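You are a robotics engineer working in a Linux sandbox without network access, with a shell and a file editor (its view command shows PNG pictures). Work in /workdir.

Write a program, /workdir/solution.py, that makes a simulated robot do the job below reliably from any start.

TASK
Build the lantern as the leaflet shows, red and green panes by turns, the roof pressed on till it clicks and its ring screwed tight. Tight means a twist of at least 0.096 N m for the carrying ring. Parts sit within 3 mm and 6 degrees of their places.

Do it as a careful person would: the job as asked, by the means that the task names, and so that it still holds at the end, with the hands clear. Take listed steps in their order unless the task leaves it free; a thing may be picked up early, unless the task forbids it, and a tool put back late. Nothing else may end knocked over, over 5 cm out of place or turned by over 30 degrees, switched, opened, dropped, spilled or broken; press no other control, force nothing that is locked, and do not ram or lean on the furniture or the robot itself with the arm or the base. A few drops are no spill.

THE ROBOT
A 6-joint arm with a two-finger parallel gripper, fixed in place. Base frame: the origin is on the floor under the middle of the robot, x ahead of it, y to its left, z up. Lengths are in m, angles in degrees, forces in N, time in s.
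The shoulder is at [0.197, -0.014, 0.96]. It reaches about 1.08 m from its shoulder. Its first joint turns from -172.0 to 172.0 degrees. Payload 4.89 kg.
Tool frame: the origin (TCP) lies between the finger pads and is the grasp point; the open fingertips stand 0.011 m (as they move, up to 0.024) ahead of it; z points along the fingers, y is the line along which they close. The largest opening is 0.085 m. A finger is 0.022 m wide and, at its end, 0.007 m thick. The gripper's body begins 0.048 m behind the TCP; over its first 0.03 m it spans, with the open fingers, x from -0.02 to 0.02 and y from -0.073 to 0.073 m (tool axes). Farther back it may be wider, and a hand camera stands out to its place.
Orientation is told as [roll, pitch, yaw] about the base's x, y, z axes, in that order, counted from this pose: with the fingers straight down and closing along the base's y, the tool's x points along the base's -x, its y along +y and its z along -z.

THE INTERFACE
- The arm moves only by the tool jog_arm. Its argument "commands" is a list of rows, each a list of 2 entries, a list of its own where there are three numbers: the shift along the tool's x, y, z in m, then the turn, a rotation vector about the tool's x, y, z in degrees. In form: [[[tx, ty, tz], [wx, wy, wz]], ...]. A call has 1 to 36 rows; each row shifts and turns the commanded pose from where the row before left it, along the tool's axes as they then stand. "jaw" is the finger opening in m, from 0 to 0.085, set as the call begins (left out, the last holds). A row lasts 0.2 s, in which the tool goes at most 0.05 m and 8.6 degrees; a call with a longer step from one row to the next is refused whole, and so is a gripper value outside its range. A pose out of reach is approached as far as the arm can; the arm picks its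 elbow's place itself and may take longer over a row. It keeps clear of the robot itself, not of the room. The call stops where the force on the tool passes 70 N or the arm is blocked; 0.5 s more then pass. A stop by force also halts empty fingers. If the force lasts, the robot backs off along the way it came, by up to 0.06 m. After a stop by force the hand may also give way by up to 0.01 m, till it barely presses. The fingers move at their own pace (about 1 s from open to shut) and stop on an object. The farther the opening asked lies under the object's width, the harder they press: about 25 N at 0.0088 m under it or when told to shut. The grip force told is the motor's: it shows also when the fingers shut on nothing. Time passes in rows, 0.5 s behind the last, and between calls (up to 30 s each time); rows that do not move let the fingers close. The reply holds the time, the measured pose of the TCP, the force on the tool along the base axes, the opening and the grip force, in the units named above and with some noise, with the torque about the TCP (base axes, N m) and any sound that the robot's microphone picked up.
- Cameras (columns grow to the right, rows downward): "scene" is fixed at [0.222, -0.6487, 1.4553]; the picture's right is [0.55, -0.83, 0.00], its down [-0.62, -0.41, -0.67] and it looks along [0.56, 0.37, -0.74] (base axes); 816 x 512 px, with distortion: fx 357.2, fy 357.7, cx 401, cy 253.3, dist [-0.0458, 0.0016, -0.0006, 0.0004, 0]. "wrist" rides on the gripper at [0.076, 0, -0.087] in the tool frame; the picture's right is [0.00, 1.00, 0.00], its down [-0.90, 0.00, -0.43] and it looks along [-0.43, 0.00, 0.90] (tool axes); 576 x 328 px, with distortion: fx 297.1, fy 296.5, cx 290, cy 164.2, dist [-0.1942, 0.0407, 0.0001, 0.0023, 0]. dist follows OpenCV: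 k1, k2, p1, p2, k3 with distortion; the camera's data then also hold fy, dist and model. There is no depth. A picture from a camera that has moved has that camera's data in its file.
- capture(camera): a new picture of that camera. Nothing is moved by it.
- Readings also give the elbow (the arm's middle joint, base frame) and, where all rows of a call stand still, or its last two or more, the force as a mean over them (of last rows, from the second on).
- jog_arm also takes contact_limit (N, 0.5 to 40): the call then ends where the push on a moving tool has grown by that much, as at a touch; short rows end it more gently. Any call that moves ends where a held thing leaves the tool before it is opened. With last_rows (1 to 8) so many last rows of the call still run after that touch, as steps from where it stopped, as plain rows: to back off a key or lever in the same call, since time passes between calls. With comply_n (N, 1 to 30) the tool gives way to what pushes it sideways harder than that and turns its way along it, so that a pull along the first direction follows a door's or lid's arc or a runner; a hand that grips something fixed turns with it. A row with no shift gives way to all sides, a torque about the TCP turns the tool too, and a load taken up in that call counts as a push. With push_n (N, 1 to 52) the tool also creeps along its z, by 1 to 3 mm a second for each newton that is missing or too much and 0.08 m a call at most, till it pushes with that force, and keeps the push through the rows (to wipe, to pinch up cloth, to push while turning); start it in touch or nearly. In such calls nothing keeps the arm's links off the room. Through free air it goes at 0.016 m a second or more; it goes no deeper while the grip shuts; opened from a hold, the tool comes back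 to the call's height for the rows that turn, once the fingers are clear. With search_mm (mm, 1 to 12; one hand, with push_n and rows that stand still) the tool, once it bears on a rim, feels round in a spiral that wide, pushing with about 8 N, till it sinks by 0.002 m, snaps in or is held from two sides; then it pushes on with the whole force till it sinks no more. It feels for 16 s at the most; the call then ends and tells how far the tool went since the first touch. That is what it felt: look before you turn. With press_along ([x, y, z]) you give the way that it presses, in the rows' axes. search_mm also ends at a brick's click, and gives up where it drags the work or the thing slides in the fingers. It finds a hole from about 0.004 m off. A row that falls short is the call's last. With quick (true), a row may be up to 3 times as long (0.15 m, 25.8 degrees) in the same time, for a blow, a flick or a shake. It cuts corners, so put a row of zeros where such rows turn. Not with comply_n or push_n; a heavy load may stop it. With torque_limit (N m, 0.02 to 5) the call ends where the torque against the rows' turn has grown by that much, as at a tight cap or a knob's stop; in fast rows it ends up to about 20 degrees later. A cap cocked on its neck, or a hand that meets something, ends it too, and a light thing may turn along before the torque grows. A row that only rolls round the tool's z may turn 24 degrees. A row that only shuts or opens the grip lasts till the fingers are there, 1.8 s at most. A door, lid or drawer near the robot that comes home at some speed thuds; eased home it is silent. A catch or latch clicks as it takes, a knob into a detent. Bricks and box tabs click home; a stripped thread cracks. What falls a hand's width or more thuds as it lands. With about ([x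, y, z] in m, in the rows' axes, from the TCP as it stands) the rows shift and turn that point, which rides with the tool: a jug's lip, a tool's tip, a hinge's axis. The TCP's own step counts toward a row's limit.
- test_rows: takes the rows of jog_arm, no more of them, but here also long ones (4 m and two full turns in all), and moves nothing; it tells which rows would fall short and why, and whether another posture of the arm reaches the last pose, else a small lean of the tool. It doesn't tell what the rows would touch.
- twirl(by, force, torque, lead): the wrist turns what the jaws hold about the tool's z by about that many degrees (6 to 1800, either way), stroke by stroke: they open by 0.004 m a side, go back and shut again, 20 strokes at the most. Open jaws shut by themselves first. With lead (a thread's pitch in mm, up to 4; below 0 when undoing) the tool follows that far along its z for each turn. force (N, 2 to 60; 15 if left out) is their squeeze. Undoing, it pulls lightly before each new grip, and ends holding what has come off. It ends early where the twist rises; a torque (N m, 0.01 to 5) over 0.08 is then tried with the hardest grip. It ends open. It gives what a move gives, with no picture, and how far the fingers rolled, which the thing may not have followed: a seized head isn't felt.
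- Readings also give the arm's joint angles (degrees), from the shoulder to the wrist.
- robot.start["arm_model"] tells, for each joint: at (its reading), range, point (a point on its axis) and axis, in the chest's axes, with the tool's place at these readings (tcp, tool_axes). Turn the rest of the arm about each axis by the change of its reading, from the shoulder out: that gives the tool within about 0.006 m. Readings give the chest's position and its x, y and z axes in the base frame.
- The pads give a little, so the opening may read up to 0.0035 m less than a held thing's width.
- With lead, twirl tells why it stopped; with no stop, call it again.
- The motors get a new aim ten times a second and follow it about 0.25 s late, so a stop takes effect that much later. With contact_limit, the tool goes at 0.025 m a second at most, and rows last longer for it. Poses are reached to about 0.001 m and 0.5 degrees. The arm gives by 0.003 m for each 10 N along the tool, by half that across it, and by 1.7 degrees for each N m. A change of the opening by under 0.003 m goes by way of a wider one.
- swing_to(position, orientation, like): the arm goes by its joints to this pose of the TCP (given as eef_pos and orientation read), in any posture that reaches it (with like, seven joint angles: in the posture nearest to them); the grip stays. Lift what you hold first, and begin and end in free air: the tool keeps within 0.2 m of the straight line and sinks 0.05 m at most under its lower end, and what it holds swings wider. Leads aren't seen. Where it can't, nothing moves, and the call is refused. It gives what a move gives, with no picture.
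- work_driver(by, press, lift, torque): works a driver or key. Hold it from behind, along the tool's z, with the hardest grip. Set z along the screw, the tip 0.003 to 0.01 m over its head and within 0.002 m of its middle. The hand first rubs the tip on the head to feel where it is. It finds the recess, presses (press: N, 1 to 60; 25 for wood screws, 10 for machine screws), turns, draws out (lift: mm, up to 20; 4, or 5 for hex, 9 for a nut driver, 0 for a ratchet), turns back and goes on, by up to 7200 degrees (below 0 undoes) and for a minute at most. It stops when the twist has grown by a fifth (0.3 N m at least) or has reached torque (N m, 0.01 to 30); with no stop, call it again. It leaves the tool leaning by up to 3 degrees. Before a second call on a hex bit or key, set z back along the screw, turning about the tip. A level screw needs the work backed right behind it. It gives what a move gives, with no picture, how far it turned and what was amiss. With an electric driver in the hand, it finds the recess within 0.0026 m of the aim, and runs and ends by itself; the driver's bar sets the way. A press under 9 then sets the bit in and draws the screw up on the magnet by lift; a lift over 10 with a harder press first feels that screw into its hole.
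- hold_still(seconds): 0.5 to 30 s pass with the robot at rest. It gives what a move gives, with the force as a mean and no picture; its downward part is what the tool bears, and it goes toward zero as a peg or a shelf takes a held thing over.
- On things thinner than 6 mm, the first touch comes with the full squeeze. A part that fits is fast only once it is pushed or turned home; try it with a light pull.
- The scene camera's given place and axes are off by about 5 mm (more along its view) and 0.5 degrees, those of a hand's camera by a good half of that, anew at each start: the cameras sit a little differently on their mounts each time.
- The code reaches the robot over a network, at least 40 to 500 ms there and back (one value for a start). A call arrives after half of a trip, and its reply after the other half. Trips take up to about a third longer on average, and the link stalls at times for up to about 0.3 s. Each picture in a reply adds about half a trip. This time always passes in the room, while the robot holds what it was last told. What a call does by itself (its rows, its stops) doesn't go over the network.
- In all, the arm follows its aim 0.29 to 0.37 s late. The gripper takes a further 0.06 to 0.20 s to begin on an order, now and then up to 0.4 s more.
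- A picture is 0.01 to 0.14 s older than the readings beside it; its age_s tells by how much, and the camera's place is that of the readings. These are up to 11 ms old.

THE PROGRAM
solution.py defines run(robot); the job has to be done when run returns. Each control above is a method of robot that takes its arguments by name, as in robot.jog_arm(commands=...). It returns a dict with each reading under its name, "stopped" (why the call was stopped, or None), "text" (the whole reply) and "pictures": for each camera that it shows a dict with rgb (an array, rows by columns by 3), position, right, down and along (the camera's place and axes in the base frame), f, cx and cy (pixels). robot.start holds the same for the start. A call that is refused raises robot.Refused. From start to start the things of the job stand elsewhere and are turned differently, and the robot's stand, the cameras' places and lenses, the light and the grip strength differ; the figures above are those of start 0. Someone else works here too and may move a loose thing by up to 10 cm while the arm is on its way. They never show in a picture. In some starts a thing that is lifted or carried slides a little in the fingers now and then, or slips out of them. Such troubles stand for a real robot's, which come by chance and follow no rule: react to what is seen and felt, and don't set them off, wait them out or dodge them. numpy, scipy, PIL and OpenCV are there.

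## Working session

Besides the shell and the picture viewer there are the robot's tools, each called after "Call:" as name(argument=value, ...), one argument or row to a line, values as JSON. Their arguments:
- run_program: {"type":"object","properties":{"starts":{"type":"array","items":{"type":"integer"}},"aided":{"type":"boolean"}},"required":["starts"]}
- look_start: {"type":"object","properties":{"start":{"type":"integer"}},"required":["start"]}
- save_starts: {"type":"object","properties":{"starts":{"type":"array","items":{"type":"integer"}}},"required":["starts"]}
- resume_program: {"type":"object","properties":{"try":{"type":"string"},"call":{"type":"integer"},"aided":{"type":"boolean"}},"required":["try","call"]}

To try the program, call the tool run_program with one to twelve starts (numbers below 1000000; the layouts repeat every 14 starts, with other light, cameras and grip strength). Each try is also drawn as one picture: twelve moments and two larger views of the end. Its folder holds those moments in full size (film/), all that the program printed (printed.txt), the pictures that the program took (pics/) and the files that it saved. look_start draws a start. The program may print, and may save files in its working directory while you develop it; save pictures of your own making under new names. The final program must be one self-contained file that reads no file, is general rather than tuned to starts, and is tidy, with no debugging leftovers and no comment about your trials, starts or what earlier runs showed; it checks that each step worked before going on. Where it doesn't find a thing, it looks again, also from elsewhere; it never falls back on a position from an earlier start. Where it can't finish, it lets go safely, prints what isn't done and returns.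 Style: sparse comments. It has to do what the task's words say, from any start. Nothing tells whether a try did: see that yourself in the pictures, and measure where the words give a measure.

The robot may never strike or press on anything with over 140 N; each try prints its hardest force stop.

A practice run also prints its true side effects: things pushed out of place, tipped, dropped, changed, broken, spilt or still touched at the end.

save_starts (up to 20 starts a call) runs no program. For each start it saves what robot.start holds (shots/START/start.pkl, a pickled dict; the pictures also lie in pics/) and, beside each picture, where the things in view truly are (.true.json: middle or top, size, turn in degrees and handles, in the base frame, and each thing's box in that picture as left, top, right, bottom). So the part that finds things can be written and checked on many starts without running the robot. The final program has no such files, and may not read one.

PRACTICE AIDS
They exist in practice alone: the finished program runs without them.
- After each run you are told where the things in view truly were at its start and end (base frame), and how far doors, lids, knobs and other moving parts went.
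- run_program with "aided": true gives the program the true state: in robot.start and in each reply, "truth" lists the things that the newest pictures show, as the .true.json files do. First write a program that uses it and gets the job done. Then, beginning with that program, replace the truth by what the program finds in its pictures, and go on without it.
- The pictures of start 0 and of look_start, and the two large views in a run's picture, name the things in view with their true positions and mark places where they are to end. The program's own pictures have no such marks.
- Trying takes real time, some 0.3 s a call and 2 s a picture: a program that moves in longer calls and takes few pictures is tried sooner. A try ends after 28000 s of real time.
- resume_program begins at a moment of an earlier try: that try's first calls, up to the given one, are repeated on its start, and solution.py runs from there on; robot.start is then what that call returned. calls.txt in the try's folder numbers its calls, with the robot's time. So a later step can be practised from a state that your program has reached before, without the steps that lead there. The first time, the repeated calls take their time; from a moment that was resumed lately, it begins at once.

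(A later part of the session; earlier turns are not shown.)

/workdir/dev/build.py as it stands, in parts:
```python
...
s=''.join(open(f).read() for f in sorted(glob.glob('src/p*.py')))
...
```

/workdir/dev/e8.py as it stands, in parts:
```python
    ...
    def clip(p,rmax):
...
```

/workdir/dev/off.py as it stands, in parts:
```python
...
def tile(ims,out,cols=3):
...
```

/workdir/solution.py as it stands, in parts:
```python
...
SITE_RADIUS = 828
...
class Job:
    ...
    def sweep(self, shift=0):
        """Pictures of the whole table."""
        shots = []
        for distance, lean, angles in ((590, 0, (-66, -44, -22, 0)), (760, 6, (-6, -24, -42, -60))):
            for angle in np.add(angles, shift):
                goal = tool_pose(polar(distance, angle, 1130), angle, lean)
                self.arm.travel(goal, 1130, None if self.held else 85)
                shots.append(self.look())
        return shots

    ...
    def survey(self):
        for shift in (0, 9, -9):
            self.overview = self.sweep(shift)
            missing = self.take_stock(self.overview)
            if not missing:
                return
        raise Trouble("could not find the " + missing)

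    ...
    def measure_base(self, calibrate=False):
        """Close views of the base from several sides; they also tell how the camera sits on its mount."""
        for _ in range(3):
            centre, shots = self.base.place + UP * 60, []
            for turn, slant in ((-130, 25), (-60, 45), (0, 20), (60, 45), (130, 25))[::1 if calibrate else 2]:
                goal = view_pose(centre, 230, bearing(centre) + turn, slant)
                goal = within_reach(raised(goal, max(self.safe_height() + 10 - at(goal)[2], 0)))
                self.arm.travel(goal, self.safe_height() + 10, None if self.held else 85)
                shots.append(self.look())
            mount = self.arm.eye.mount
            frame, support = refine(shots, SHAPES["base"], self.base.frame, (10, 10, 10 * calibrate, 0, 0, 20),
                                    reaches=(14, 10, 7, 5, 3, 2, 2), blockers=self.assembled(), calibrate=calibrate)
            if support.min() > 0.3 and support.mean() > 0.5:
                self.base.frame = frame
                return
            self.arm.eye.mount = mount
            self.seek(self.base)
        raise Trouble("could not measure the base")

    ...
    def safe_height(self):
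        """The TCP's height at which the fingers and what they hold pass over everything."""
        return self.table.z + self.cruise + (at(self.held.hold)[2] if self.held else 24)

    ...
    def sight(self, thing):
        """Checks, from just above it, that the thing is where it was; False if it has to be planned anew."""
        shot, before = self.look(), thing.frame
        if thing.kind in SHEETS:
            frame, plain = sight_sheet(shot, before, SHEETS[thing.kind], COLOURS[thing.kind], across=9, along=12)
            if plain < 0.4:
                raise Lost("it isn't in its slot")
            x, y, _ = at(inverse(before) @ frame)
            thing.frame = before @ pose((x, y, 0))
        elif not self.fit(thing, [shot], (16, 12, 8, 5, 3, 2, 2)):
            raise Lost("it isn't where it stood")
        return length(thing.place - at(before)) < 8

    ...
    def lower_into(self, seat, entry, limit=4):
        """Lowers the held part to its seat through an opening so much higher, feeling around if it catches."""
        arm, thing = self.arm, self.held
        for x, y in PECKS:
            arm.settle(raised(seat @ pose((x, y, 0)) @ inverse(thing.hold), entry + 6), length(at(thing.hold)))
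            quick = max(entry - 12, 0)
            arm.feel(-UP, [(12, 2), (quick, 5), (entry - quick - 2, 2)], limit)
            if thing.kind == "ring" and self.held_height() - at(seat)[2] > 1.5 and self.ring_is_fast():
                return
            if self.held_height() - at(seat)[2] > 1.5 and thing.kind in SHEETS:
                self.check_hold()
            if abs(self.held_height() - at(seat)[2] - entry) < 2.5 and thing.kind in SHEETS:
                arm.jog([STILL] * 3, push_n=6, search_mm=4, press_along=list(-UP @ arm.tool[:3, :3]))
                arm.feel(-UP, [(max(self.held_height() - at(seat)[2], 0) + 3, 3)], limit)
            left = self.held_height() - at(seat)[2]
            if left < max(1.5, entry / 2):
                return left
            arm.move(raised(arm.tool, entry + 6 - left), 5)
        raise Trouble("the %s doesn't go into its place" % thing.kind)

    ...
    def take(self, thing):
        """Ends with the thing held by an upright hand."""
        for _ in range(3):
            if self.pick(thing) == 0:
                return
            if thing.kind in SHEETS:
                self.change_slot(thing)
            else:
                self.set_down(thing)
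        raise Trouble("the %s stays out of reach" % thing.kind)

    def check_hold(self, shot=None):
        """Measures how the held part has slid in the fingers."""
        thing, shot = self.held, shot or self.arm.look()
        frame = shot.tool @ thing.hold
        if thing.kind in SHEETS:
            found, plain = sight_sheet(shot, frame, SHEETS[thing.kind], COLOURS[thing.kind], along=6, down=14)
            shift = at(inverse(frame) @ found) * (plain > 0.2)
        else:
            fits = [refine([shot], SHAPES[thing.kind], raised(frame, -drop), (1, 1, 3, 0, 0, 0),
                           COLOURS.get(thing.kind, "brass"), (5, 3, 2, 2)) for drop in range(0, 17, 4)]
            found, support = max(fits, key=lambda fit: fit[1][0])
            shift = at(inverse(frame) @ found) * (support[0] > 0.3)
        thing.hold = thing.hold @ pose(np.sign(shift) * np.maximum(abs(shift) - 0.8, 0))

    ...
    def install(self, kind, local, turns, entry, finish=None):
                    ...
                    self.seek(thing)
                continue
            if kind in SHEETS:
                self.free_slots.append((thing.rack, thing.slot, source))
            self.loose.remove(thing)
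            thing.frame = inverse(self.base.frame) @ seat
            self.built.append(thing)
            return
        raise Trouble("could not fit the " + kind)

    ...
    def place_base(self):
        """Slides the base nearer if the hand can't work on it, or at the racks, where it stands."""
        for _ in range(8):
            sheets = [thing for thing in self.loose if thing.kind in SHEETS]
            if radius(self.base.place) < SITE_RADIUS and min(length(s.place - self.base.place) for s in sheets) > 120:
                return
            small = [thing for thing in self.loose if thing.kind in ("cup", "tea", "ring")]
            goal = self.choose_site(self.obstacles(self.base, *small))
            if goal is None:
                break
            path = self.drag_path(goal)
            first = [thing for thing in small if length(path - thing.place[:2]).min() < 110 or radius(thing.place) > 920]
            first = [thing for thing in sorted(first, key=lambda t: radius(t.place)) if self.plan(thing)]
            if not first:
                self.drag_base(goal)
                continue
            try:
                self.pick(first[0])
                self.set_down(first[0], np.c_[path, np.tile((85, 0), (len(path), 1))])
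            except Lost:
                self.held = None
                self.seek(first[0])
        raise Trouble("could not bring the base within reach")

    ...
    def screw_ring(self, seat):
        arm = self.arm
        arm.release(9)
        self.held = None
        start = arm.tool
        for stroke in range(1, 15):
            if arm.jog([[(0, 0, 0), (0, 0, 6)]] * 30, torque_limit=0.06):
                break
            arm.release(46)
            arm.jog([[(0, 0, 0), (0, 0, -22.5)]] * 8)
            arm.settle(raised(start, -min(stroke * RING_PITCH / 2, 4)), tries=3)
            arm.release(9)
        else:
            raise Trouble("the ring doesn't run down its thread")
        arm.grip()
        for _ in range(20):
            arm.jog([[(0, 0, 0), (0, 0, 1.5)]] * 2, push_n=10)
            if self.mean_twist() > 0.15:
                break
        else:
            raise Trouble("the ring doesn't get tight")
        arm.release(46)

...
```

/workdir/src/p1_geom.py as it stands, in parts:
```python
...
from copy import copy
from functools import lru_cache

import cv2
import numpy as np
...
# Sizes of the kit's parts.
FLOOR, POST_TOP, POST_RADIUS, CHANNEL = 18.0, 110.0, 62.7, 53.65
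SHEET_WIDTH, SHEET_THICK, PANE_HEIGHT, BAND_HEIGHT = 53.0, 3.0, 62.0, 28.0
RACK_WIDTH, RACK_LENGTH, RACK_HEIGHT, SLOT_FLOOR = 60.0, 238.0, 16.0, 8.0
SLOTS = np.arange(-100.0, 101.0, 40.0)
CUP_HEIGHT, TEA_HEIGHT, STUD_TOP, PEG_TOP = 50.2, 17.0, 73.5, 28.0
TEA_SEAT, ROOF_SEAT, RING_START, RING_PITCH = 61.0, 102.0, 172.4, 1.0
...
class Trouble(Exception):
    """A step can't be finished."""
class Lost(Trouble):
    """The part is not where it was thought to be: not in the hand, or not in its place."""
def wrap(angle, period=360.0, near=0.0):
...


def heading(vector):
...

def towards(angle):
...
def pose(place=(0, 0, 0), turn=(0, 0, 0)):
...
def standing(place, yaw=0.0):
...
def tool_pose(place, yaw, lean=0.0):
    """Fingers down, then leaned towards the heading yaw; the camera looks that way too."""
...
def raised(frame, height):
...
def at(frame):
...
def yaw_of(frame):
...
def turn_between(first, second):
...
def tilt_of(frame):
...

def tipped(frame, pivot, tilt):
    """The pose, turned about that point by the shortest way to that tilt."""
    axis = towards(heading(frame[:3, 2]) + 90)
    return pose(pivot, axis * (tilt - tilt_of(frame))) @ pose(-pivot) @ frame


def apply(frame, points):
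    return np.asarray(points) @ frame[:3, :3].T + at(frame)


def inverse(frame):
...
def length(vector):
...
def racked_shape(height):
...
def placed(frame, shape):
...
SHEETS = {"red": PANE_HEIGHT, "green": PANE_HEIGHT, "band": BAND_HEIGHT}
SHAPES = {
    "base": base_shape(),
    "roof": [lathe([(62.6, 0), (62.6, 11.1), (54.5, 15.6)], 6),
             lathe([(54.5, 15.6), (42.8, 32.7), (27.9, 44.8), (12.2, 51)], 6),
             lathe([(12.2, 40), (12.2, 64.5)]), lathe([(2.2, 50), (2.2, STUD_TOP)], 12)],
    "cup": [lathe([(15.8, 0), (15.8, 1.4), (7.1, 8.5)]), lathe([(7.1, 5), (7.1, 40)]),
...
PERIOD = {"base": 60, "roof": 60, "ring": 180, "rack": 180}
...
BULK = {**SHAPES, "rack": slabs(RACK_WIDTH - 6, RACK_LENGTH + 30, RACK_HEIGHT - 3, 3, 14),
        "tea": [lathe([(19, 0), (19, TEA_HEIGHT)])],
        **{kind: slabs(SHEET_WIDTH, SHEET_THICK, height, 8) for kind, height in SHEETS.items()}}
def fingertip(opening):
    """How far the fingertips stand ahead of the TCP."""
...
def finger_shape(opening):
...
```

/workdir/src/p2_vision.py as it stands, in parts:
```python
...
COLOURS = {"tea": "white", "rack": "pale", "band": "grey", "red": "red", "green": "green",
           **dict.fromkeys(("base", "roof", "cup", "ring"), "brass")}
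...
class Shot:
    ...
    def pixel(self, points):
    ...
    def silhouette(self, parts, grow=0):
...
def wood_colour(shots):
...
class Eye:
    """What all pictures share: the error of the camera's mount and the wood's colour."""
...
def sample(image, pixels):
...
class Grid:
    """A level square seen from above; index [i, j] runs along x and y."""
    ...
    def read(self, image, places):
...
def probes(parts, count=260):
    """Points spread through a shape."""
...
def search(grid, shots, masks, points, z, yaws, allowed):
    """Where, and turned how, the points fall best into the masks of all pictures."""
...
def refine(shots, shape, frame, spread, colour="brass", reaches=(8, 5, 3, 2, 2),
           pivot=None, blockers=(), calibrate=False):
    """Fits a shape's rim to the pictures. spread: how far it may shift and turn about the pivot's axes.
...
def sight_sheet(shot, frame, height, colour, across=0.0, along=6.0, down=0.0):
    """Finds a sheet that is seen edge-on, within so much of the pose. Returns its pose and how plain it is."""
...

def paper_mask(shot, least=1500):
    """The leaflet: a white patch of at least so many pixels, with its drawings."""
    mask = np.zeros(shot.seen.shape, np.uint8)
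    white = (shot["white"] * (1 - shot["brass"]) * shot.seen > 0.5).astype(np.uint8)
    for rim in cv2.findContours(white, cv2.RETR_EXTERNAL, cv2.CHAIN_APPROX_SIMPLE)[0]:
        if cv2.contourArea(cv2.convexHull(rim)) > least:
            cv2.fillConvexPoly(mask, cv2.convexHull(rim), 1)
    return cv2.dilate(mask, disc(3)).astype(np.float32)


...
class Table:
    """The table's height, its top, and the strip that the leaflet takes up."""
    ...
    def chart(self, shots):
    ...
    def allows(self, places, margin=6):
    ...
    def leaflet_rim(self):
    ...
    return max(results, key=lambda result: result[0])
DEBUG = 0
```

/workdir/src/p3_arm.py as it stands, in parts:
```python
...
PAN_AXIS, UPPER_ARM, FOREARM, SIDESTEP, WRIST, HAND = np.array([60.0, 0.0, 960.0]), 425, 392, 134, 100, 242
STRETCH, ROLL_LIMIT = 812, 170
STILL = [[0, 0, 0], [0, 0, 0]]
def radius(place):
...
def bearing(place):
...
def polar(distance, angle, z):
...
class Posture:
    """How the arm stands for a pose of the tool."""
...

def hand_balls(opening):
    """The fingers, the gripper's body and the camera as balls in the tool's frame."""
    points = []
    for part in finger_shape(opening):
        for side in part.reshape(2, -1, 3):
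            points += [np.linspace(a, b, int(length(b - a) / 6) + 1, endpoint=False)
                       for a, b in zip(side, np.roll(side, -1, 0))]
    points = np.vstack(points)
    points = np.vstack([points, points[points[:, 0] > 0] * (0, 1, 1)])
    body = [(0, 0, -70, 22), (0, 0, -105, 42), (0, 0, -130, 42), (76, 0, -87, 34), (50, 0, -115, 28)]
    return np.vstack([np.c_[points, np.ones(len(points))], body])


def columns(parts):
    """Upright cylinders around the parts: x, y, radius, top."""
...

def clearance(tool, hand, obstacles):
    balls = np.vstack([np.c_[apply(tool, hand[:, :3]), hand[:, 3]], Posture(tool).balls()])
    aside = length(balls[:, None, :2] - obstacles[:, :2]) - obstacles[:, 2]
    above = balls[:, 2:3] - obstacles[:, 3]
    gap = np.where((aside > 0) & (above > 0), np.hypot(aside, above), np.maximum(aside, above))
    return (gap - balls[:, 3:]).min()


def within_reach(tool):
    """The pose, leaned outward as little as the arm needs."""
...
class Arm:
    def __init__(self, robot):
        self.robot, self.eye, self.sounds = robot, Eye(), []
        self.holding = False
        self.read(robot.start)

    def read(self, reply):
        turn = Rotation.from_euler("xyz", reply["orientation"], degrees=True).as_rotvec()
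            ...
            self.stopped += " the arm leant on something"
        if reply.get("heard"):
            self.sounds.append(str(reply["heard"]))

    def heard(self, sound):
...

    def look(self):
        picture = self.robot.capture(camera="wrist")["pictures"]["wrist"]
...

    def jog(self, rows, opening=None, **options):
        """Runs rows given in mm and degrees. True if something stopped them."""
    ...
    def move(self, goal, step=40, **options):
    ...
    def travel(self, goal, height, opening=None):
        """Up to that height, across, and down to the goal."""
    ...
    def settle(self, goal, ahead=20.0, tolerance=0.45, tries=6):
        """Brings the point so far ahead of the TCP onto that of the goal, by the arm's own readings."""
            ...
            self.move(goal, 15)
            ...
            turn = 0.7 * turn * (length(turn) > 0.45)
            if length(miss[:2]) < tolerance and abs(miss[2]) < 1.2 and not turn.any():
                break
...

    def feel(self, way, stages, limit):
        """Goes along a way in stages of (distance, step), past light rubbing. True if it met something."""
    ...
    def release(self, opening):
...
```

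```bash
cd /workdir && cp -r src dev/src_v1 && cat > src/p4_job.py <<'E'


# Where each part is gripped: height on the part, how far behind the fingertips, opening to come with, width.
GRIPS = {"cup": (46, 13, 62, 43.6), "tea": (13.5, 5, 56, 38.1), "roof": (58, 5.5, 44, 25.5), "ring": (31, 15, 30, 6),
         "red": (52, 10, 16, 2.9), "green": (52, 10, 16, 2.9), "band": (20, 8, 16, 2.9)}
HOVER, MOST_LEAN, LAID_COST = 45, 58, 100
NO_OBSTACLES = np.zeros((0, 4))

Grasp = namedtuple("Grasp", "tool opening width")


class Thing:
    def __init__(self, kind, frame=None, rack=None):
        self.kind, self.rack = kind, rack
        self.frame = np.eye(4) if frame is None else frame
        self.shape, self.blockers = SHAPES[kind], []
        self.hold = None

    @property
    def place(self):
        return at(self.frame)

    @property
    def upright(self):
        return tilt_of(self.frame) < 1.5

    def parts(self):
        return placed(self.frame, self.shape)


def backed(tool, distance):
    return tool @ pose((0, 0, -distance))


def lean_of(tool):
    return 180 - tilt_of(tool)


def view_pose(target, distance, yaw, slant):
    """The pose from which the camera looks at the target, at that slant from upright."""
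    return tool_pose(target, yaw, slant - 25.4) @ pose(-np.array([76 - 0.429 * distance, 0, 0.903 * distance - 87]))


def upright_grasps(point, behind, opening, width, yaws, most_lean=MOST_LEAN):
    """Grasps from above with their costs, the least leaning first."""
    options = [(abs(lean) + 10 * (lean != 0) + 0.04 * abs(wrap(yaw - bearing(point))), yaw, lean)
               for yaw in yaws for size in range(0, most_lean, 3) for lean in {size, -size}]
    for cost, yaw, lean in sorted(options):
        yield cost, Grasp(tool_pose(point, yaw, lean) @ pose((0, 0, behind - fingertip(width))), opening, width)


def fallen_holds(kind):
    """Ways to hold a fallen part: a point on it, the line along which the fingers close, its width there."""
    x, y, z = np.eye(3)
    height, _, _, width = GRIPS[kind]
    if kind in SHEETS:
        top = SHEETS[kind]
        return ([(x * side + z * height, y, width) for side in (0, -17, 17)]
                + [(z * height, x, SHEET_WIDTH), (z * top / 2, x, SHEET_WIDTH), (z * top / 2, z, top)])
    if kind == "ring":
        return [(z * height, x, HOOP_WIDTH), (z * height, y, width)]
    return [(z * height, towards(angle), width) for angle in range(0, 180, 6)]


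def low_grasp(point, across, lean, width, floor):
    """The tool's pose for fingers that close on the point along a line, their tips no lower than the floor."""
    down = across * across[2] - UP
    ahead = pose(turn=across * lean)[:3, :3] @ down / length(down)
    tool = np.eye(4)
    tool[:3, :3] = np.c_[np.cross(across, ahead), across, ahead]
    corner = apply(tool, (11 * np.clip(-4 * tool[2, 0], -1, 1), 0, fingertip(width)))
    inward = apply(tool, (0, 0, fingertip(width) - 10)) - corner
    tool[:3, 3] = point - corner - inward * np.clip((point[2] - floor) / inward[2], 0, 1)
    return raised(tool, max(floor - apply(tool, np.vstack(finger_shape(width)))[:, 2].min(), 0))


def fallen_grasps(thing):
    """Grasps with their costs; those from which the hand can stand the part up come first."""
    floor, options = np.vstack(thing.parts())[:, 2].min(), []
    for point, line, width in fallen_holds(thing.kind):
        across = thing.frame[:3, :3] @ line
        if abs(across[2]) > np.sin(np.radians(MOST_LEAN)):
            continue
        for side, lean in product((1, -1), range(-55, 56, 5)):
            tool = low_grasp(apply(thing.frame, point), side * across, lean, width, floor)
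            stood = inverse(thing.frame) @ tool
            cost = max(lean_of(tool), lean_of(stood)) + 12 * (width > 10) + 10 * abs(across[2])
            if lean_of(stood) > MOST_LEAN or lowest(stood, hand_balls(width + 10)) < 2:
                cost = LAID_COST + lean_of(tool) + 30 * abs(across[2])
            if lean_of(tool) < MOST_LEAN:
                options += [(cost + extra, Grasp(tool, width + play, width)) for extra, play in ((0, 18), (8, 10))]
    return sorted(options, key=lambda option: option[0])


class Bench:
    """What lies where on the table, and how the hand gets at it."""

    def __init__(self):
        self.table = self.base = None
        self.loose, self.racks, self.built = [], [], []

    def fit(self, thing, shots, reaches=(10, 7, 5, 3, 2, 2), spread=6.0):
        """Corrects a standing thing's pose if the pictures bear it out."""
        frame, support = refine(shots, thing.shape, thing.frame, (spread, spread, 0, 0, 0, 15 * (thing.kind in PERIOD)),
                                COLOURS[thing.kind], reaches, blockers=thing.blockers)
        if np.sort(support)[-2:].mean() < 0.4:
            return False
        thing.frame = frame
        return True

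    def detect(self, thing, shots, others, layer=None, shape=None):
        """Searches the whole table for a standing thing, leaving out what the others cover."""
        grid, parts, before = self.table.grid, [part for other in others for part in other.parts()], thing.frame
        masks = [shot[layer or COLOURS[thing.kind]] * (1 - shot.silhouette(parts, 3)) for shot in shots]
        allowed = self.table.allows(grid.places())
        yaws = np.arange(0, PERIOD.get(thing.kind, 1), {"rack": 5, "ring": 30}.get(thing.kind, 10))
        for _ in range(4):
            score, thing.frame = search(grid, shots, masks, probes(shape or thing.shape), self.table.z, yaws, allowed)
            if score < 0.35:
                break
            if thing is self.base and not self.racks:
                thing.frame, _ = refine(shots, thing.shape, thing.frame, (10, 10, 10, 0, 0, 20), calibrate=True)
                self.table.z = thing.place[2]
            if self.fit(thing, shots, (8, 5, 3, 2, 2)):
                return True
            allowed &= length(grid.places() - thing.place[:2]) > 30
        thing.frame = before
        return False

    def take_stock(self, shots):
        """Finds every part of the kit; returns the name of the first that it misses."""
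        self.table = Table(shots)
        self.base, self.loose, self.racks = Thing("base"), [], []
        if not self.detect(self.base, shots, []):
            return NAMES["base"]
        self.table.chart(shots)
        for kind in ("roof", "cup", "ring", "tea"):
            thing = Thing(kind)
            if not self.detect(thing, shots, [self.base] + self.loose):
                return NAMES[kind]
            self.loose.append(thing)
        for height in (PANE_HEIGHT, BAND_HEIGHT):
            rack, glass = Thing("rack"), height == PANE_HEIGHT
            rack.blockers = racked_shape(height)
            if not self.detect(rack, shots, self.things(), *(("glass", rack.blockers) if glass else ())):
                return "racks"
            self.racks.append(rack)
            for y in SLOTS:
                frame = rack.frame @ pose((0, y, SLOT_FLOOR))
                self.loose.append(Thing(pane_colour(shots, frame) if glass else "band", frame, rack))
        kinds = [thing.kind for thing in self.loose]
        return None if kinds.count("red") == kinds.count("green") == 3 else "three red and three green panes"

    def refit(self, shots):
        """Fits everything anew, once the camera's mount and the table's height are known."""
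        rise, self.table.z = self.base.place[2] - self.table.z, self.base.place[2]
        for thing in self.loose + self.racks:
            thing.frame = raised(thing.frame, rise)
        for thing in self.loose + self.racks:
            before = thing.frame
            if thing.kind not in SHEETS and thing.upright and self.fit(thing, shots):
                self.carry_along(thing, thing.frame @ inverse(before))

    def carry_along(self, rack, change):
        for sheet in self.loose:
            if sheet.rack is rack:
                sheet.frame = change @ sheet.frame

    def refresh(self, shots, skipped):
        """Corrects the places of the things that stand free; returns those that it saw."""
        seen = []
        for thing in [self.base] + self.loose:
            if thing is not skipped and (thing.kind in SHEETS or not thing.upright or self.fit(thing, shots)
                                         or self.detect(thing, shots, seen)):
                seen.append(thing)
        return seen

    def things(self, *skipped):
        built = [Thing(thing.kind, self.base.frame @ thing.frame) for thing in self.built]
        return [thing for thing in [self.base] + built + self.loose + self.racks if thing not in skipped]

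    def locate(self, thing, shots, grid):
        return locate(thing.kind, shots, self.table, grid, [(t.kind, t.frame) for t in self.things(thing)])

    def rest(self, thing, frame):
        """Takes over a fallen part's pose: set onto what bears it, a sheet with its foot where it last was."""
        if thing.kind in SHEETS:
            frame = min((frame, frame @ pose((0, 0, SHEETS[thing.kind]), (180, 0, 0))),
                        key=lambda f: length(at(f)[:2] - thing.place[:2]) - 200 * f[2, 2])
        foot = np.vstack(placed(frame, BULK[thing.kind]))[:, 2].min() - self.table.z
        gap = min((0, SLOT_FLOOR, RACK_HEIGHT) - foot, key=abs)
        thing.frame, thing.rack = raised(frame, gap * (abs(gap) < 3.5)), None

    def add(self, thing, local):
        self.loose.remove(thing)
        thing.frame = local
        self.built.append(thing)
        if thing.kind == "roof":
            self.base.shape = self.base.shape + thing.parts()
        else:
            self.base.blockers = self.base.blockers + thing.parts()

    def obstacles(self, *skipped):
        parts = [part for thing in self.things(*skipped) for part in placed(thing.frame, BULK[thing.kind])]
        rim = self.table.leaflet_rim()
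        return np.vstack([columns(parts), np.c_[rim, np.tile((8, self.table.z + 280), (len(rim), 1))]])

    def best_grasp(self, options, obstacles, limit=np.inf):
        """The cheapest grasp that is within reach and has room."""
        best = None
        for cost, grasp in options:
            if cost >= limit:
                break
            tool, hand = grasp.tool, hand_balls(grasp.opening)
            if not all(Posture(t).possible for t in (tool, raised(tool, 20), backed(tool, HOVER))):
                continue
            room = min(clearance(backed(tool, distance), hand, obstacles) for distance in (0, HOVER / 2, HOVER))
            room = min(room, clearance(tool, hand_balls(grasp.width), obstacles) + 1.5)
            cost += 0.8 * max(12 - room, 0)
            if room > 1.5 and cost < limit and lowest(tool, hand, arm=True) > self.table.z:
                limit, best = cost, grasp
        return best

    def plan(self, thing, *skipped, limit=np.inf):
        height, behind, opening, width = GRIPS[thing.kind]
        point = apply(thing.frame, UP * height)
        if not thing.upright:
            options = fallen_grasps(thing)
        elif thing.kind in SHEETS or thing.kind == "ring":
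            options = upright_grasps(point, behind, opening, width, yaw_of(thing.frame) + np.array([0, 180]))
        else:
            yaws = bearing(point) + np.arange(0, 360, 10 if radius(point) < 980 else 5)
            options = upright_grasps(point, behind, opening, width, yaws)
        obstacles = self.obstacles(thing, *skipped)
        return self.best_grasp(options, obstacles[length(obstacles[:, :2] - point[:2]) < 600], limit)

    def free_spots(self, size, obstacles):
        """Places well within reach, with how much room each has beyond that radius."""
        places = self.table.grid.places()[::4, ::4].reshape(-1, 2)
        near = (radius(places) > 560) & (radius(places) < SITE_RADIUS - 12)
        places = places[near & self.table.allows(places, size + 8)]
        return places, (length(places[:, None] - obstacles[:, :2]) - obstacles[:, 2]).min(1) - size

    def resting_place(self, thing, opening, avoid):
        """Where to stand a held part for an upright hand; if the hand can't lean that far, where to lay it."""
        obstacles, hand = self.obstacles(thing), hand_balls(opening)
        places, room = self.free_spots(65 if thing.kind == "roof" else 28, np.vstack([obstacles, avoid]))
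        order = np.argsort(length(places - thing.place[:2]) + 8 * np.maximum(60 - room, 0))
        rests = [(standing((0, 0, 0), -yaw_of(inverse(thing.hold))), 13)]
        if not thing.upright:
            laid = standing((0, 0, 0), 180 - heading(thing.frame[:3, 2])) @ pose(-thing.place) @ thing.frame
            corners = np.vstack(placed(laid, thing.shape))
            rests.append((pose(-np.r_[corners[:, :2].mean(0), corners[:, 2].min()]) @ laid, LAID_COST - 10))
        for rest, limit in rests:
            tool = rest @ inverse(thing.hold)
            if lean_of(tool) > MOST_LEAN + 1 or lowest(tool, hand) < -1:
                continue
            for k, turn in product(order[room[order] > 12][:900:3], sorted(range(-150, 181, 30), key=abs)):
                seat = standing([*places[k], self.table.z], bearing(places[k]) + turn) @ rest
                tool = seat @ inverse(thing.hold)
                if (Posture(tool).possible and Posture(backed(tool, HOVER)).possible
                        and min(clearance(t, hand, obstacles) for t in (tool, backed(tool, HOVER))) > 8
                        and lowest(tool, hand, arm=True) > self.table.z - 1
                        and self.plan(Thing(thing.kind, seat), thing, limit=limit)):
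                    return seat
        return None

    def good_sites(self, places):
        """Whether the hand can work on the base, and at the racks, with the base at these places."""
        good = radius(places) < SITE_RADIUS
        for sheet in self.loose:
            good &= sheet.rack is None or length(places[..., :2] - sheet.place[:2]) > 120
        return good

    def lanes(self):
        """The room that the hand needs for the parts that the base keeps it from."""
        lanes = [NO_OBSTACLES]
        for thing in self.loose:
            grasp = thing.rack is None and not self.plan(thing) and self.plan(thing, self.base)
            if grasp:
                balls = np.vstack([all_balls(backed(grasp.tool, d), hand_balls(grasp.opening)) for d in (0, HOVER)])
                lanes.append(balls[balls[:, 2] - balls[:, 3] < self.table.z + POST_TOP + 10][:, [0, 1, 3, 2]])
        return np.vstack(lanes)

    def choose_site(self, lanes, *skipped):
        """The nearest good place to which the base can slide, and the way there."""
        obstacles = self.obstacles(self.base, *skipped)
        obstacles = obstacles[length(obstacles[:, :2] - self.base.place[:2]) > 60]
        places, room = self.free_spots(BASE_RADIUS, np.vstack([obstacles, lanes]))
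        good = (room > 12) & np.all([self.good_sites(places + 12 * towards(a)[:2]) for a in range(0, 360, 45)], axis=0)
        for goal in sorted(places[good], key=lambda place: length(place - self.base.place[:2])):
            path = np.linspace(self.base.place[:2], goal, 16)
            gaps = length(path[:, None] - obstacles[:, :2]) - obstacles[:, 2] - BASE_RADIUS
            if (gaps >= np.minimum(gaps[0] - 0.5, 8)).all():
                return path
        raise Trouble("there is no room for the base within reach")

    def base_grasp(self, way):
        """A grasp on one of the base's posts, if possible the one that leads the way."""
        obstacles = self.obstacles(self.base)
        for angle in sorted(yaw_of(self.base.frame) + np.arange(30, 390, 60), key=lambda a: -towards(a)[:2] @ way):
            point = self.base.place + towards(angle) * 61 + UP * 96
            grasp = self.best_grasp(upright_grasps(point, 12, 34, 17, [angle + 180], 33), obstacles)
            if grasp:
                return grasp
        raise Trouble("there is no way to grip the base")
E
cat > src/p5_steps.py <<'E'


# The leaflet's steps: the part, its place in the base, the turns that suit it, the height of the rim that it passes.
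SIDES = np.arange(0, 360, 60)
STEPS = ([("cup", pose(UP * FLOOR), SIDES + 90, PEG_TOP), ("tea", pose(UP * TEA_SEAT), SIDES + 90, FLOOR + CUP_HEIGHT)]
         + [(kind, standing(towards(angle) * CHANNEL + UP * height, angle + 90), (0, 180), POST_TOP)
            for kind, height, angles in (("red", FLOOR, SIDES[::2]), ("green", FLOOR, SIDES[1::2]),
                                         ("band", FLOOR + PANE_HEIGHT, SIDES)) for angle in angles]
         + [("roof", pose(UP * ROOF_SEAT), SIDES, POST_TOP),
            ("ring", pose(UP * RING_START), np.arange(0, 360, 10), ROOF_SEAT + STUD_TOP)])
PECKS = [(0, 0), (0, 0), (0, 1.5), (0, -1.5), (2, 0), (-2, 0), (0, 0)]
WIDE_REACHES = (16, 12, 8, 5, 3, 2, 2)
TIGHT = 0.15


class Job:
    def __init__(self, robot):
        self.arm, self.bench = Arm(robot), Bench()
        self.held, self.searches = None, 0

    # Looking

    def look(self):
        shot = self.arm.look()
        if self.held:
            shot.seen *= 1 - shot.silhouette(placed(shot.tool @ self.held.hold, self.held.shape), 6)
        return shot

    def sweep(self, shift):
        """Pictures of the whole table."""
        shots = []
        for distance, lean, angles in ((590, 0, (-66, -44, -22, 0)), (760, 6, (-6, -24, -42, -60))):
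            for angle in np.add(angles, shift):
                self.arm.travel(tool_pose(polar(distance, angle, 1130), angle, lean), 1130, None if self.held else 85)
                shots.append(self.look())
        return shots

    def views(self, target, distance, angles, least_height):
        """Pictures of a place from several sides, each given as a turn and a slant."""
        shots = []
        for turn, slant in angles:
            for share in (1, 0.7, 0.4, 0):
                goal = view_pose(target, distance, bearing(target) + turn * share, slant)
                goal = within_reach(backed(goal, max(least_height - at(goal)[2], 0)))
                if Posture(goal).stretch < STRETCH + 2 and abs(Posture(goal).roll) < ROLL_LIMIT:
                    self.arm.travel(goal, self.safe_height() + 10, None if self.held else 85)
                    break
            shots.append(self.look())
        return shots

    def survey(self):
        for shift in (0, 9, -9):
            shots = self.sweep(shift)
            self.arm.eye.mount, self.arm.eye.wood = np.eye(4), wood_colour(shots)
            missing = self.bench.take_stock(shots)
            if not missing:
                return shots
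        raise Trouble("could not find the " + missing)

    def seek_base(self):
        for shift in (0, 9, -9):
            if self.bench.base in self.bench.refresh(self.sweep(shift), self.held):
                return
        raise Trouble("could not find the base")

    def measure_base(self, calibrate=False):
        """Close views of the base; they also tell how the camera sits on its mount."""
        base, eye = self.bench.base, self.arm.eye
        angles = ((-130, 25), (-60, 45), (0, 20), (60, 45), (130, 25))[::1 if calibrate else 2]
        for _ in range(3):
            shots, mount = self.views(base.place + UP * 60, 230, angles, self.safe_height() + 10), eye.mount
            frame, support = refine(shots, base.shape, base.frame, (10, 10, 10 * calibrate, 0, 0, 20),
                                    reaches=WIDE_REACHES, blockers=base.blockers, calibrate=calibrate)
            if support.min() > 0.3 and support.mean() > 0.5:
                base.frame = frame
                return
            eye.mount = mount
            self.seek_base()
        raise Trouble("could not measure the base")

    def base_stayed(self, shot):
        base = copy(self.bench.base)
        found = self.bench.fit(base, [shot], (5, 3, 2, 2), 2.0)
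        before = self.bench.base.frame
        return found and length(base.place - at(before)) + length(turn_between(before, base.frame)) < 0.9

    def find(self, thing):
        """Looks for a part that fell or was moved: round its last place, then over the whole table."""
        bench, centre, best = self.bench, thing.place, (0.0, None)
        for shift, enough in ((0, 0.4), (9, 0.3), (-9, 0.22), (None, 0.22)):
            self.searches += 1
            angles = [(turn + (0, 18, -18)[self.searches % 3], slant)
                      for turn, slant in ((-125, 35), (-45, 42), (45, 42), (125, 35))]
            target = np.r_[centre[:2], bench.table.z + 15]
            shots = self.views(target, 220, angles, self.safe_height() - 20)
            best = max(best, bench.locate(thing, shots, Grid(target, 140, 2.5)), key=lambda result: result[0])
            if best[0] > enough:
                return bench.rest(thing, best[1])
            if shift is not None:
                shots = self.sweep(shift)
                bench.refresh(shots, thing)
                plain, frame = bench.locate(thing, shots, bench.table.grid)
                centre = at(frame) if plain > 0.15 else centre
        raise Trouble("could not find the " + NAMES[thing.kind])

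    def sight(self, thing):
        """Checks, from just above it, that a standing part is where it was; False if it is far off."""
        shot, before = self.look(), thing.frame
        if thing.kind in SHEETS:
            frame, plain = sight_sheet(shot, before, SHEETS[thing.kind], COLOURS[thing.kind], across=9, along=12)
            if plain < 0.4:
                raise Lost("it isn't where it stood")
            x, y, _ = at(inverse(before) @ frame)
            if thing.rack:
                change = pose(before[:3, 1] * y)
                thing.rack.frame = change @ thing.rack.frame
                self.bench.carry_along(thing.rack, change)
            thing.frame = before @ pose((x, y, 0))
        elif not self.bench.fit(thing, [shot], WIDE_REACHES):
            raise Lost("it isn't where it stood")
        return length(thing.place - at(before)) < 8

    def check_hold(self, shot):
        """Measures how the held part has slid in the fingers."""
        thing = self.held
        frame, colour = shot.tool @ thing.hold, COLOURS[thing.kind]
        if thing.kind in SHEETS:
            found, plain = sight_sheet(shot, frame, SHEETS[thing.kind], colour, along=6, down=14)
            seen = plain > 0.2
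        else:
            found, support = max((refine([shot], thing.shape, raised(frame, -drop), (1, 1, 3, 0, 0, 0), colour,
                                         (5, 3, 2, 2)) for drop in range(0, 17, 4)), key=lambda fit: fit[1][0])
            seen = support[0] > 0.3
        shift = at(inverse(frame) @ found) * seen
        thing.hold = thing.hold @ pose(np.sign(shift) * np.maximum(abs(shift) - 0.8, 0))

    # Handling

    def safe_height(self):
        """The TCP's height at which the fingers and what they hold pass over everything."""
        top = max(part[:, 2].max() for part in self.bench.base.parts())
        return top + 25 + (max(length(at(self.held.hold)), 24) if self.held else 24)

    def rise(self, least=0):
        self.arm.move(raised(self.arm.tool, max(self.safe_height() - at(self.arm.tool)[2], least)), 25)

    def close_on(self, grasp):
        """From the hover to the grasp, by touch, and shuts the fingers."""
        arm = self.arm
        arm.settle(backed(grasp.tool, 22), tolerance=0.6, tries=3)
        met = arm.feel(grasp.tool[:3, 2], [(22, 3)], 5) and length(at(arm.tool) - at(grasp.tool)) > 4
        if not met:
            arm.settle(grasp.tool, tolerance=0.7, tries=3)
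            if abs(arm.grip() - grasp.width) < max(1.6, grasp.width / 16):
                return True
            arm.release(grasp.opening)
        arm.move(backed(grasp.tool, HOVER), 15)
        return False

    def grip(self, thing, sighted=True):
        for _ in range(4):
            grasp, before = self.bench.plan(thing), thing.frame
            if not grasp:
                raise Trouble("there is no way to grip the " + NAMES[thing.kind])
            self.arm.travel(backed(grasp.tool, HOVER), self.safe_height(), grasp.opening)
            if not (sighted and thing.upright) or self.sight(thing):
                break
        tool = thing.frame @ inverse(before) @ grasp.tool
        if not self.close_on(grasp._replace(tool=tool)):
            raise Lost("the fingers didn't find it")
        if thing.kind in ("cup", "tea") and thing.upright:
            thing.frame = standing(thing.place, yaw_of(tool))
        # The pads centre the part and turn it to themselves; they don't take up the hand's other errors.
        miss = at(inverse(self.arm.tool) @ tool) * (1, 0, 1)
        turn = turn_between(self.arm.tool, tool) * (0, 1, thing.kind == "roof")
        thing.hold, thing.rack = pose(miss, turn) @ inverse(tool) @ thing.frame, None
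        self.arm.holding, self.held = self.arm.opening, thing

    def pick(self, thing):
        self.grip(thing)
        self.arm.move(raised(self.arm.tool, 20), 5)

    def let_go(self):
        thing, self.held = self.held, None
        thing.frame = self.arm.tool @ thing.hold
        self.arm.release(self.arm.opening + 10)

    def set_down(self, avoid=NO_OBSTACLES):
        thing = self.held
        seat = self.bench.resting_place(thing, self.arm.opening + 10, avoid)
        if seat is None:
            raise Trouble("there is no room to set the %s down" % NAMES[thing.kind])
        self.arm.travel(raised(seat @ inverse(thing.hold), 22), self.safe_height())
        self.arm.settle(raised(seat @ inverse(thing.hold), 22), tolerance=1, tries=3)
        self.arm.feel(-UP, [(10, 3), (18, 1.5)], 3)
        self.let_go()
        thing.frame = seat
        self.arm.move(backed(self.arm.tool, HOVER), 10)

    def take(self, thing):
        """Ends with the part upright in an upright hand, after setting it down nearer if need be."""
        for _ in range(4):
            self.pick(thing)
            if thing.upright and lean_of(self.arm.tool) < 2:
                return
            self.set_down()
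        raise Trouble("the %s stays out of reach" % NAMES[thing.kind])

    def recover(self, thing):
        """After a loss: the hand lets go and the part is looked for."""
        if self.held:
            self.let_go()
        self.find(thing)

    def drag_base(self, goal):
        arm, base = self.arm, self.bench.base
        before, way = base.frame, np.r_[goal - base.place[:2], 0]
        grasp = self.bench.base_grasp(way[:2])
        arm.travel(backed(grasp.tool, HOVER), self.safe_height(), grasp.opening)
        if not self.bench.fit(base, [self.look()]):
            return self.seek_base()
        grasp = grasp._replace(tool=base.frame @ inverse(before) @ grasp.tool)
        if length(base.place - at(before)) < 8 and self.close_on(grasp):
            start = at(arm.tool)
            arm.feel(way / length(way), [(length(way), 5)], 15)
            base.frame = pose((at(arm.tool) - start) * (1, 1, 0)) @ base.frame
            arm.release(30)
            arm.move(backed(arm.tool, HOVER), 15)
            if not self.bench.fit(base, [self.look()], WIDE_REACHES):
                self.seek_base()

    def place_base(self):
        """Slides the base to where the hand gets at it and at the parts. True if anything had to be moved."""
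        bench = self.bench
        for attempt in range(10):
            lanes = bench.lanes()
            if bench.good_sites(bench.base.place) and not len(lanes):
                return attempt > 0
            small = [thing for thing in bench.loose if thing.kind in ("cup", "tea", "ring") and bench.plan(thing)]
            path = bench.choose_site(lanes, *small)
            first = [t for t in small if length(path - t.place[:2]).min() < 110 or radius(t.place) > 920]
            if not first:
                self.drag_base(path[-1])
                continue
            thing = min(first, key=lambda t: radius(t.place))
            try:
                self.pick(thing)
                self.set_down(np.vstack([lanes, np.c_[path, np.tile((BASE_RADIUS + 10, 0), (len(path), 1))]]))
            except Lost:
                self.recover(thing)
        raise Trouble("could not bring the base within reach")

    def lower_into(self, seat, entry):
        """Lowers the held part to its seat, past a rim that lies so much higher. True if it came to rest there."""
        arm, thing = self.arm, self.held

        def left():
            return at(arm.tool @ thing.hold)[2] - at(seat)[2]

        arm.settle(raised(seat @ inverse(thing.hold), entry + 9), length(at(thing.hold)))
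        quick = max(entry - 12, 0)
        met = arm.feel(-UP, [(15, 2), (quick, 5), (entry - quick - 2, 2)], 4)
        if thing.kind in SHEETS and left() > 1.5:
            self.check_hold(arm.look())
            if abs(left() - entry) < 2.5:
                arm.jog([STILL] * 3, push_n=6, search_mm=4, press_along=list(-UP @ arm.tool[:3, :3]))
            if 1.5 < left() < entry - 1:
                met = arm.feel(-UP, [(left() + 3, 3)], 7)
        # The ring is fast on its stud from the first touch, and pulling at it would lift the roof off.
        if met and left() < (9 if thing.kind == "ring" else min(entry / 2, 9)):
            return True
        arm.move(raised(arm.tool, entry + 9 - left()), 5)
        return False

    def deliver(self, local, turns, entry):
        """Brings the held part into its place. False if the base turns out to be out of reach."""
        arm, thing, base = self.arm, self.held, self.bench.base
        for x, y in PECKS:
            if thing.kind not in SHEETS:
                self.rise()
                self.check_hold(arm.look())
            seat = min((base.frame @ local @ standing((0, 0, 0), turn) for turn in turns),
                       key=lambda frame: abs(Posture(frame @ inverse(thing.hold)).roll))
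            arm.travel(raised(seat @ inverse(thing.hold), entry + 20), self.safe_height())
            shot = None if thing.kind in ("roof", "ring") else self.look()
            if thing.kind in SHEETS:
                self.check_hold(shot)
            if (shot is None or self.base_stayed(shot)) and self.lower_into(seat @ pose((x, y, 0)), entry):
                return True
            self.measure_base()
            if not self.bench.good_sites(base.place):
                return False
        raise Trouble("the %s doesn't go into its place" % NAMES[thing.kind])

    def install(self, kind, local, turns, rim):
        """Takes the nearest part of that kind to its place in the base, and gets it back if it is lost."""
        arm, bench = self.arm, self.bench
        thing = min((t for t in bench.loose if t.kind == kind), key=lambda t: radius(t.place))
        for _ in range(8):
            try:
                if thing.upright and length(thing.place - at(bench.base.frame @ local)) < 3.5:
                    self.grip(thing, sighted=False)
                    if not arm.feel(-UP, [(9, 1.5)], 4):
                        continue
                else:
                    if self.place_base():
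                        self.measure_base()
                    self.take(thing)
                    if not self.deliver(local, turns, rim - at(local)[2]):
                        self.set_down()
                        continue
                {"roof": self.press_roof, "ring": self.screw_ring}.get(kind, self.let_go)()
            except Lost:
                seat = bench.base.frame @ local
                if self.held and length(apply(arm.tool, at(thing.hold))[:2] - at(seat)[:2]) < 3:
                    self.let_go()
                    thing.frame = standing(at(seat), yaw_of(thing.frame))
                else:
                    self.recover(thing)
                continue
            self.rise(40)
            return bench.add(thing, standing(at(local), yaw_of(inverse(bench.base.frame) @ thing.frame)))
        raise Trouble("could not fit the " + NAMES[kind])

    # The roof and its ring

    def press_till_click(self):
        for force in (12, 18, 28):
            if not self.arm.latched:
                self.arm.jog([STILL] * 6, push_n=force)
        if not self.arm.latched:
            raise Trouble("the roof doesn't click")

    def press_roof(self):
        self.press_till_click()
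        self.let_go()

    def mean_twist(self, count=6):
        twists = []
        for _ in range(count):
            self.arm.jog([STILL])
            twists.append(self.arm.twist)
        return np.mean(twists)

    def tighten(self):
        """Turns the ring on with the hardest grip, leaning on the roof. True once the twist is enough."""
        if self.arm.grip() < GRIPS["ring"][3] / 2:
            raise Lost("the ring isn't on its stud")
        for _ in range(12):
            self.arm.jog([[(0, 0, 0), (0, 0, 1.5)]] * 2, push_n=10)
            if self.mean_twist() > TIGHT:
                return True
        return False

    def screw_ring(self):
        """Runs the ring down by half turns with fingers that barely close on it, then tightens it."""
        arm, ring, centre = self.arm, self.held, at(self.arm.tool)
        ring.frame, self.held = arm.tool @ ring.hold, None
        for stroke in range(1, 19):
            if Posture(arm.tool).roll > 20:
                arm.release(46)
                arm.jog([[(0, 0, 0), (0, 0, -22.5)]] * 8)
                arm.settle(tool_pose(centre - UP * RING_PITCH * min(stroke / 2, 4), yaw_of(arm.tool)), tries=3)
            arm.release(9)
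            rows = [[(0, 0, 0), (0, 0, 6)]] * round((90 - Posture(arm.tool).roll) / 6)
            if (arm.jog(rows, torque_limit=0.06) or stroke % 6 == 0 and stroke > 6) and self.tighten():
                self.press_till_click()
                return arm.release(46)
        raise Trouble("the ring doesn't get tight")

    def build(self):
        overview = self.survey()
        self.place_base()
        self.measure_base(calibrate=True)
        self.bench.refit(overview)
        for step in STEPS:
            self.install(*step)
        self.rise(60)

    def give_up(self):
        """Sets down what the hand holds and takes the hand away."""
        if self.held:
            try:
                self.set_down()
            except Trouble:
                self.arm.holding = False
                self.arm.feel(-UP, [(250, 4)], 4)
        self.arm.release(self.arm.opening + 12)
        self.arm.move(raised(self.arm.tool, 100), 15)


def run(robot):
    job = Job(robot)
    try:
        job.build()
    except (Trouble, robot.Refused) as trouble:
        left = [NAMES[step[0]] for step in STEPS[len(job.bench.built):]]
        print("Stopped: %s. Not fitted: %s." % (trouble, ", ".join(left)))
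        job.give_up()
E
python3 - <<'E'
p=open('src/p1_geom.py').read()
p=p.replace('from functools import lru_cache\n','from functools import lru_cache\nfrom itertools import product\n')
p=p.replace('''FLOOR, POST_TOP, POST_RADIUS, CHANNEL = 18.0, 110.0, 62.7, 53.65''','''FLOOR, POST_TOP, POST_RADIUS, CHANNEL, BASE_RADIUS = 18.0, 110.0, 62.7, 53.65, 75.0''')
p=p.replace('''CUP_HEIGHT, TEA_HEIGHT, STUD_TOP, PEG_TOP = 50.2, 17.0, 73.5, 28.0''','''CUP_HEIGHT, TEA_HEIGHT, STUD_TOP, PEG_TOP, HOOP_WIDTH = 50.2, 17.0, 73.5, 28.0, 35.0''')
p=p.replace('''
UP = np''','''
NAMES = {"base": "base", "cup": "candle cup", "tea": "tea light", "red": "red pane", "green": "green pane",
         "band": "pierced band", "roof": "roof", "ring": "carrying ring"}
UP = np''',1)
a=p.index('def tipped('); b=p.index('def apply(')
p=p[:a]+p[b:]
open('src/p1_geom.py','w').write(p)

p=open('src/p2_vision.py').read()
p=p.replace('''def paper_mask(''','''def pane_colour(shots, frame):
    points = apply(frame, probes(SHAPES["red"], 60))
    return max(("red", "green"), key=lambda colour: sum(
        sample(shot[colour] * shot.seen, shot.pixel(points)).sum() for shot in shots))


def paper_mask(''')
import re
p=re.sub(r'\n *if DEBUG:.*','',p).replace('DEBUG = 0\n','')
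open('src/p2_vision.py','w').write(p)

p=open('src/p3_arm.py').read()
p=p.replace('STRETCH, ROLL_LIMIT = 812, 170','STRETCH, ROLL_LIMIT, SITE_RADIUS = 812, 170, 828')
p=p.replace('def hand_balls(opening):','@lru_cache(maxsize=64)\ndef hand_balls(opening):')
p=p.replace('''def clearance(tool, hand, obstacles):
    balls = np.vstack([np.c_[apply(tool, hand[:, :3]), hand[:, 3]], Posture(tool).balls()])
''','''def all_balls(tool, hand):
    return np.vstack([np.c_[apply(tool, hand[:, :3]), hand[:, 3]], Posture(tool).balls()])


def lowest(tool, hand, arm=False):
    balls = all_balls(tool, hand) if arm else np.c_[apply(tool, hand[:, :3]), hand[:, 3]]
    return (balls[:, 2] - balls[:, 3]).min()


def clearance(tool, hand, obstacles):
    balls = all_balls(tool, hand)
''')
p=p.replace('''        self.robot, self.eye, self.sounds = robot, Eye(), []
        self.holding = False
''','''        self.robot, self.eye = robot, Eye()
        self.holding = self.latched = False
''')
a=p.index('        if reply.get("heard"):'); b=p.index('    def look(self):')
p=p[:a]+'''        heard = str(reply.get("heard"))
        if "snap" in heard or "pop" in heard:
            self.latched = heard.rfind("snap") > heard.rfind("pop")

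'''+p[b:]
p=p.replace("abs(miss[2]) < 1.2 and","abs(miss[2]) < min(1.2, 0.3 + tolerance) and")
open('src/p3_arm.py','w').write(p)
E
grep -h "heard" runs/015*/log.txt | sed "s/.*'heard': //; s/[,}].*//" | sort | uniq -c; grep -h "snap'" -B6 runs/015_start5/log.txt | cut -c1-160; cat dev/build.py
```

```text
      9 'pop'
     12 'snap'
 758.2 #414   refine (.),(..,..,..,..),<737.9 -478.7 866.7 y22.9 t0.0>,..,brass,(5,3,2,2) -> (<737.7 -480.8 871.4 y22.9 t0.0>,[0.48]) d<-1.0 -1.8 4.7 y0.0 t0.0>
 758.2 #414   refine (.),(..,..,..,..),<737.9 -478.7 862.7 y22.9 t0.0>,..,brass,(5,3,2,2) -> (<737.5 -481.2 869.6 y22.9 t0.0>,[0.47]) d<-1.3 -2.1 6.9 y0.0 t0.0>
 758.2 #414  >bring <0.0 0.0 102.0 y0.0 t0.0>,[  0  60 120 180 240 300],8.00
 761.3 #415  bring  -> <813.0 -322.6 841.9 y11.5 t0.0> 
 761.3 #415  >lower_into <813.0 -322.6 841.9 y11.5 t0.0>,8.00,4
 766.5 #419   settle <813.0 -322.6 932.1 y-46.8 t0.1>,76.21 -> None miss[-0.09 -0.39  0.9 ]
 769.1 #420    ** stopped in row 9: the force on the tool changed by as much as was asked {'heard': 'snap'} <813.1 -322.8 918.3 y-46.9 t0.1> w25.7
import glob,sys,os
os.chdir('/workdir')
s=''.join(open(f).read() for f in sorted(glob.glob('src/p*.py')))
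if len(sys.argv)>1:
    s+=open('dev/wrap.py').read()
    for f in sys.argv[2:]: s+=open(f).read()
open('solution.py','w').write(s); compile(s,'solution.py','exec'); print(len(s.splitlines()),'lines')
```

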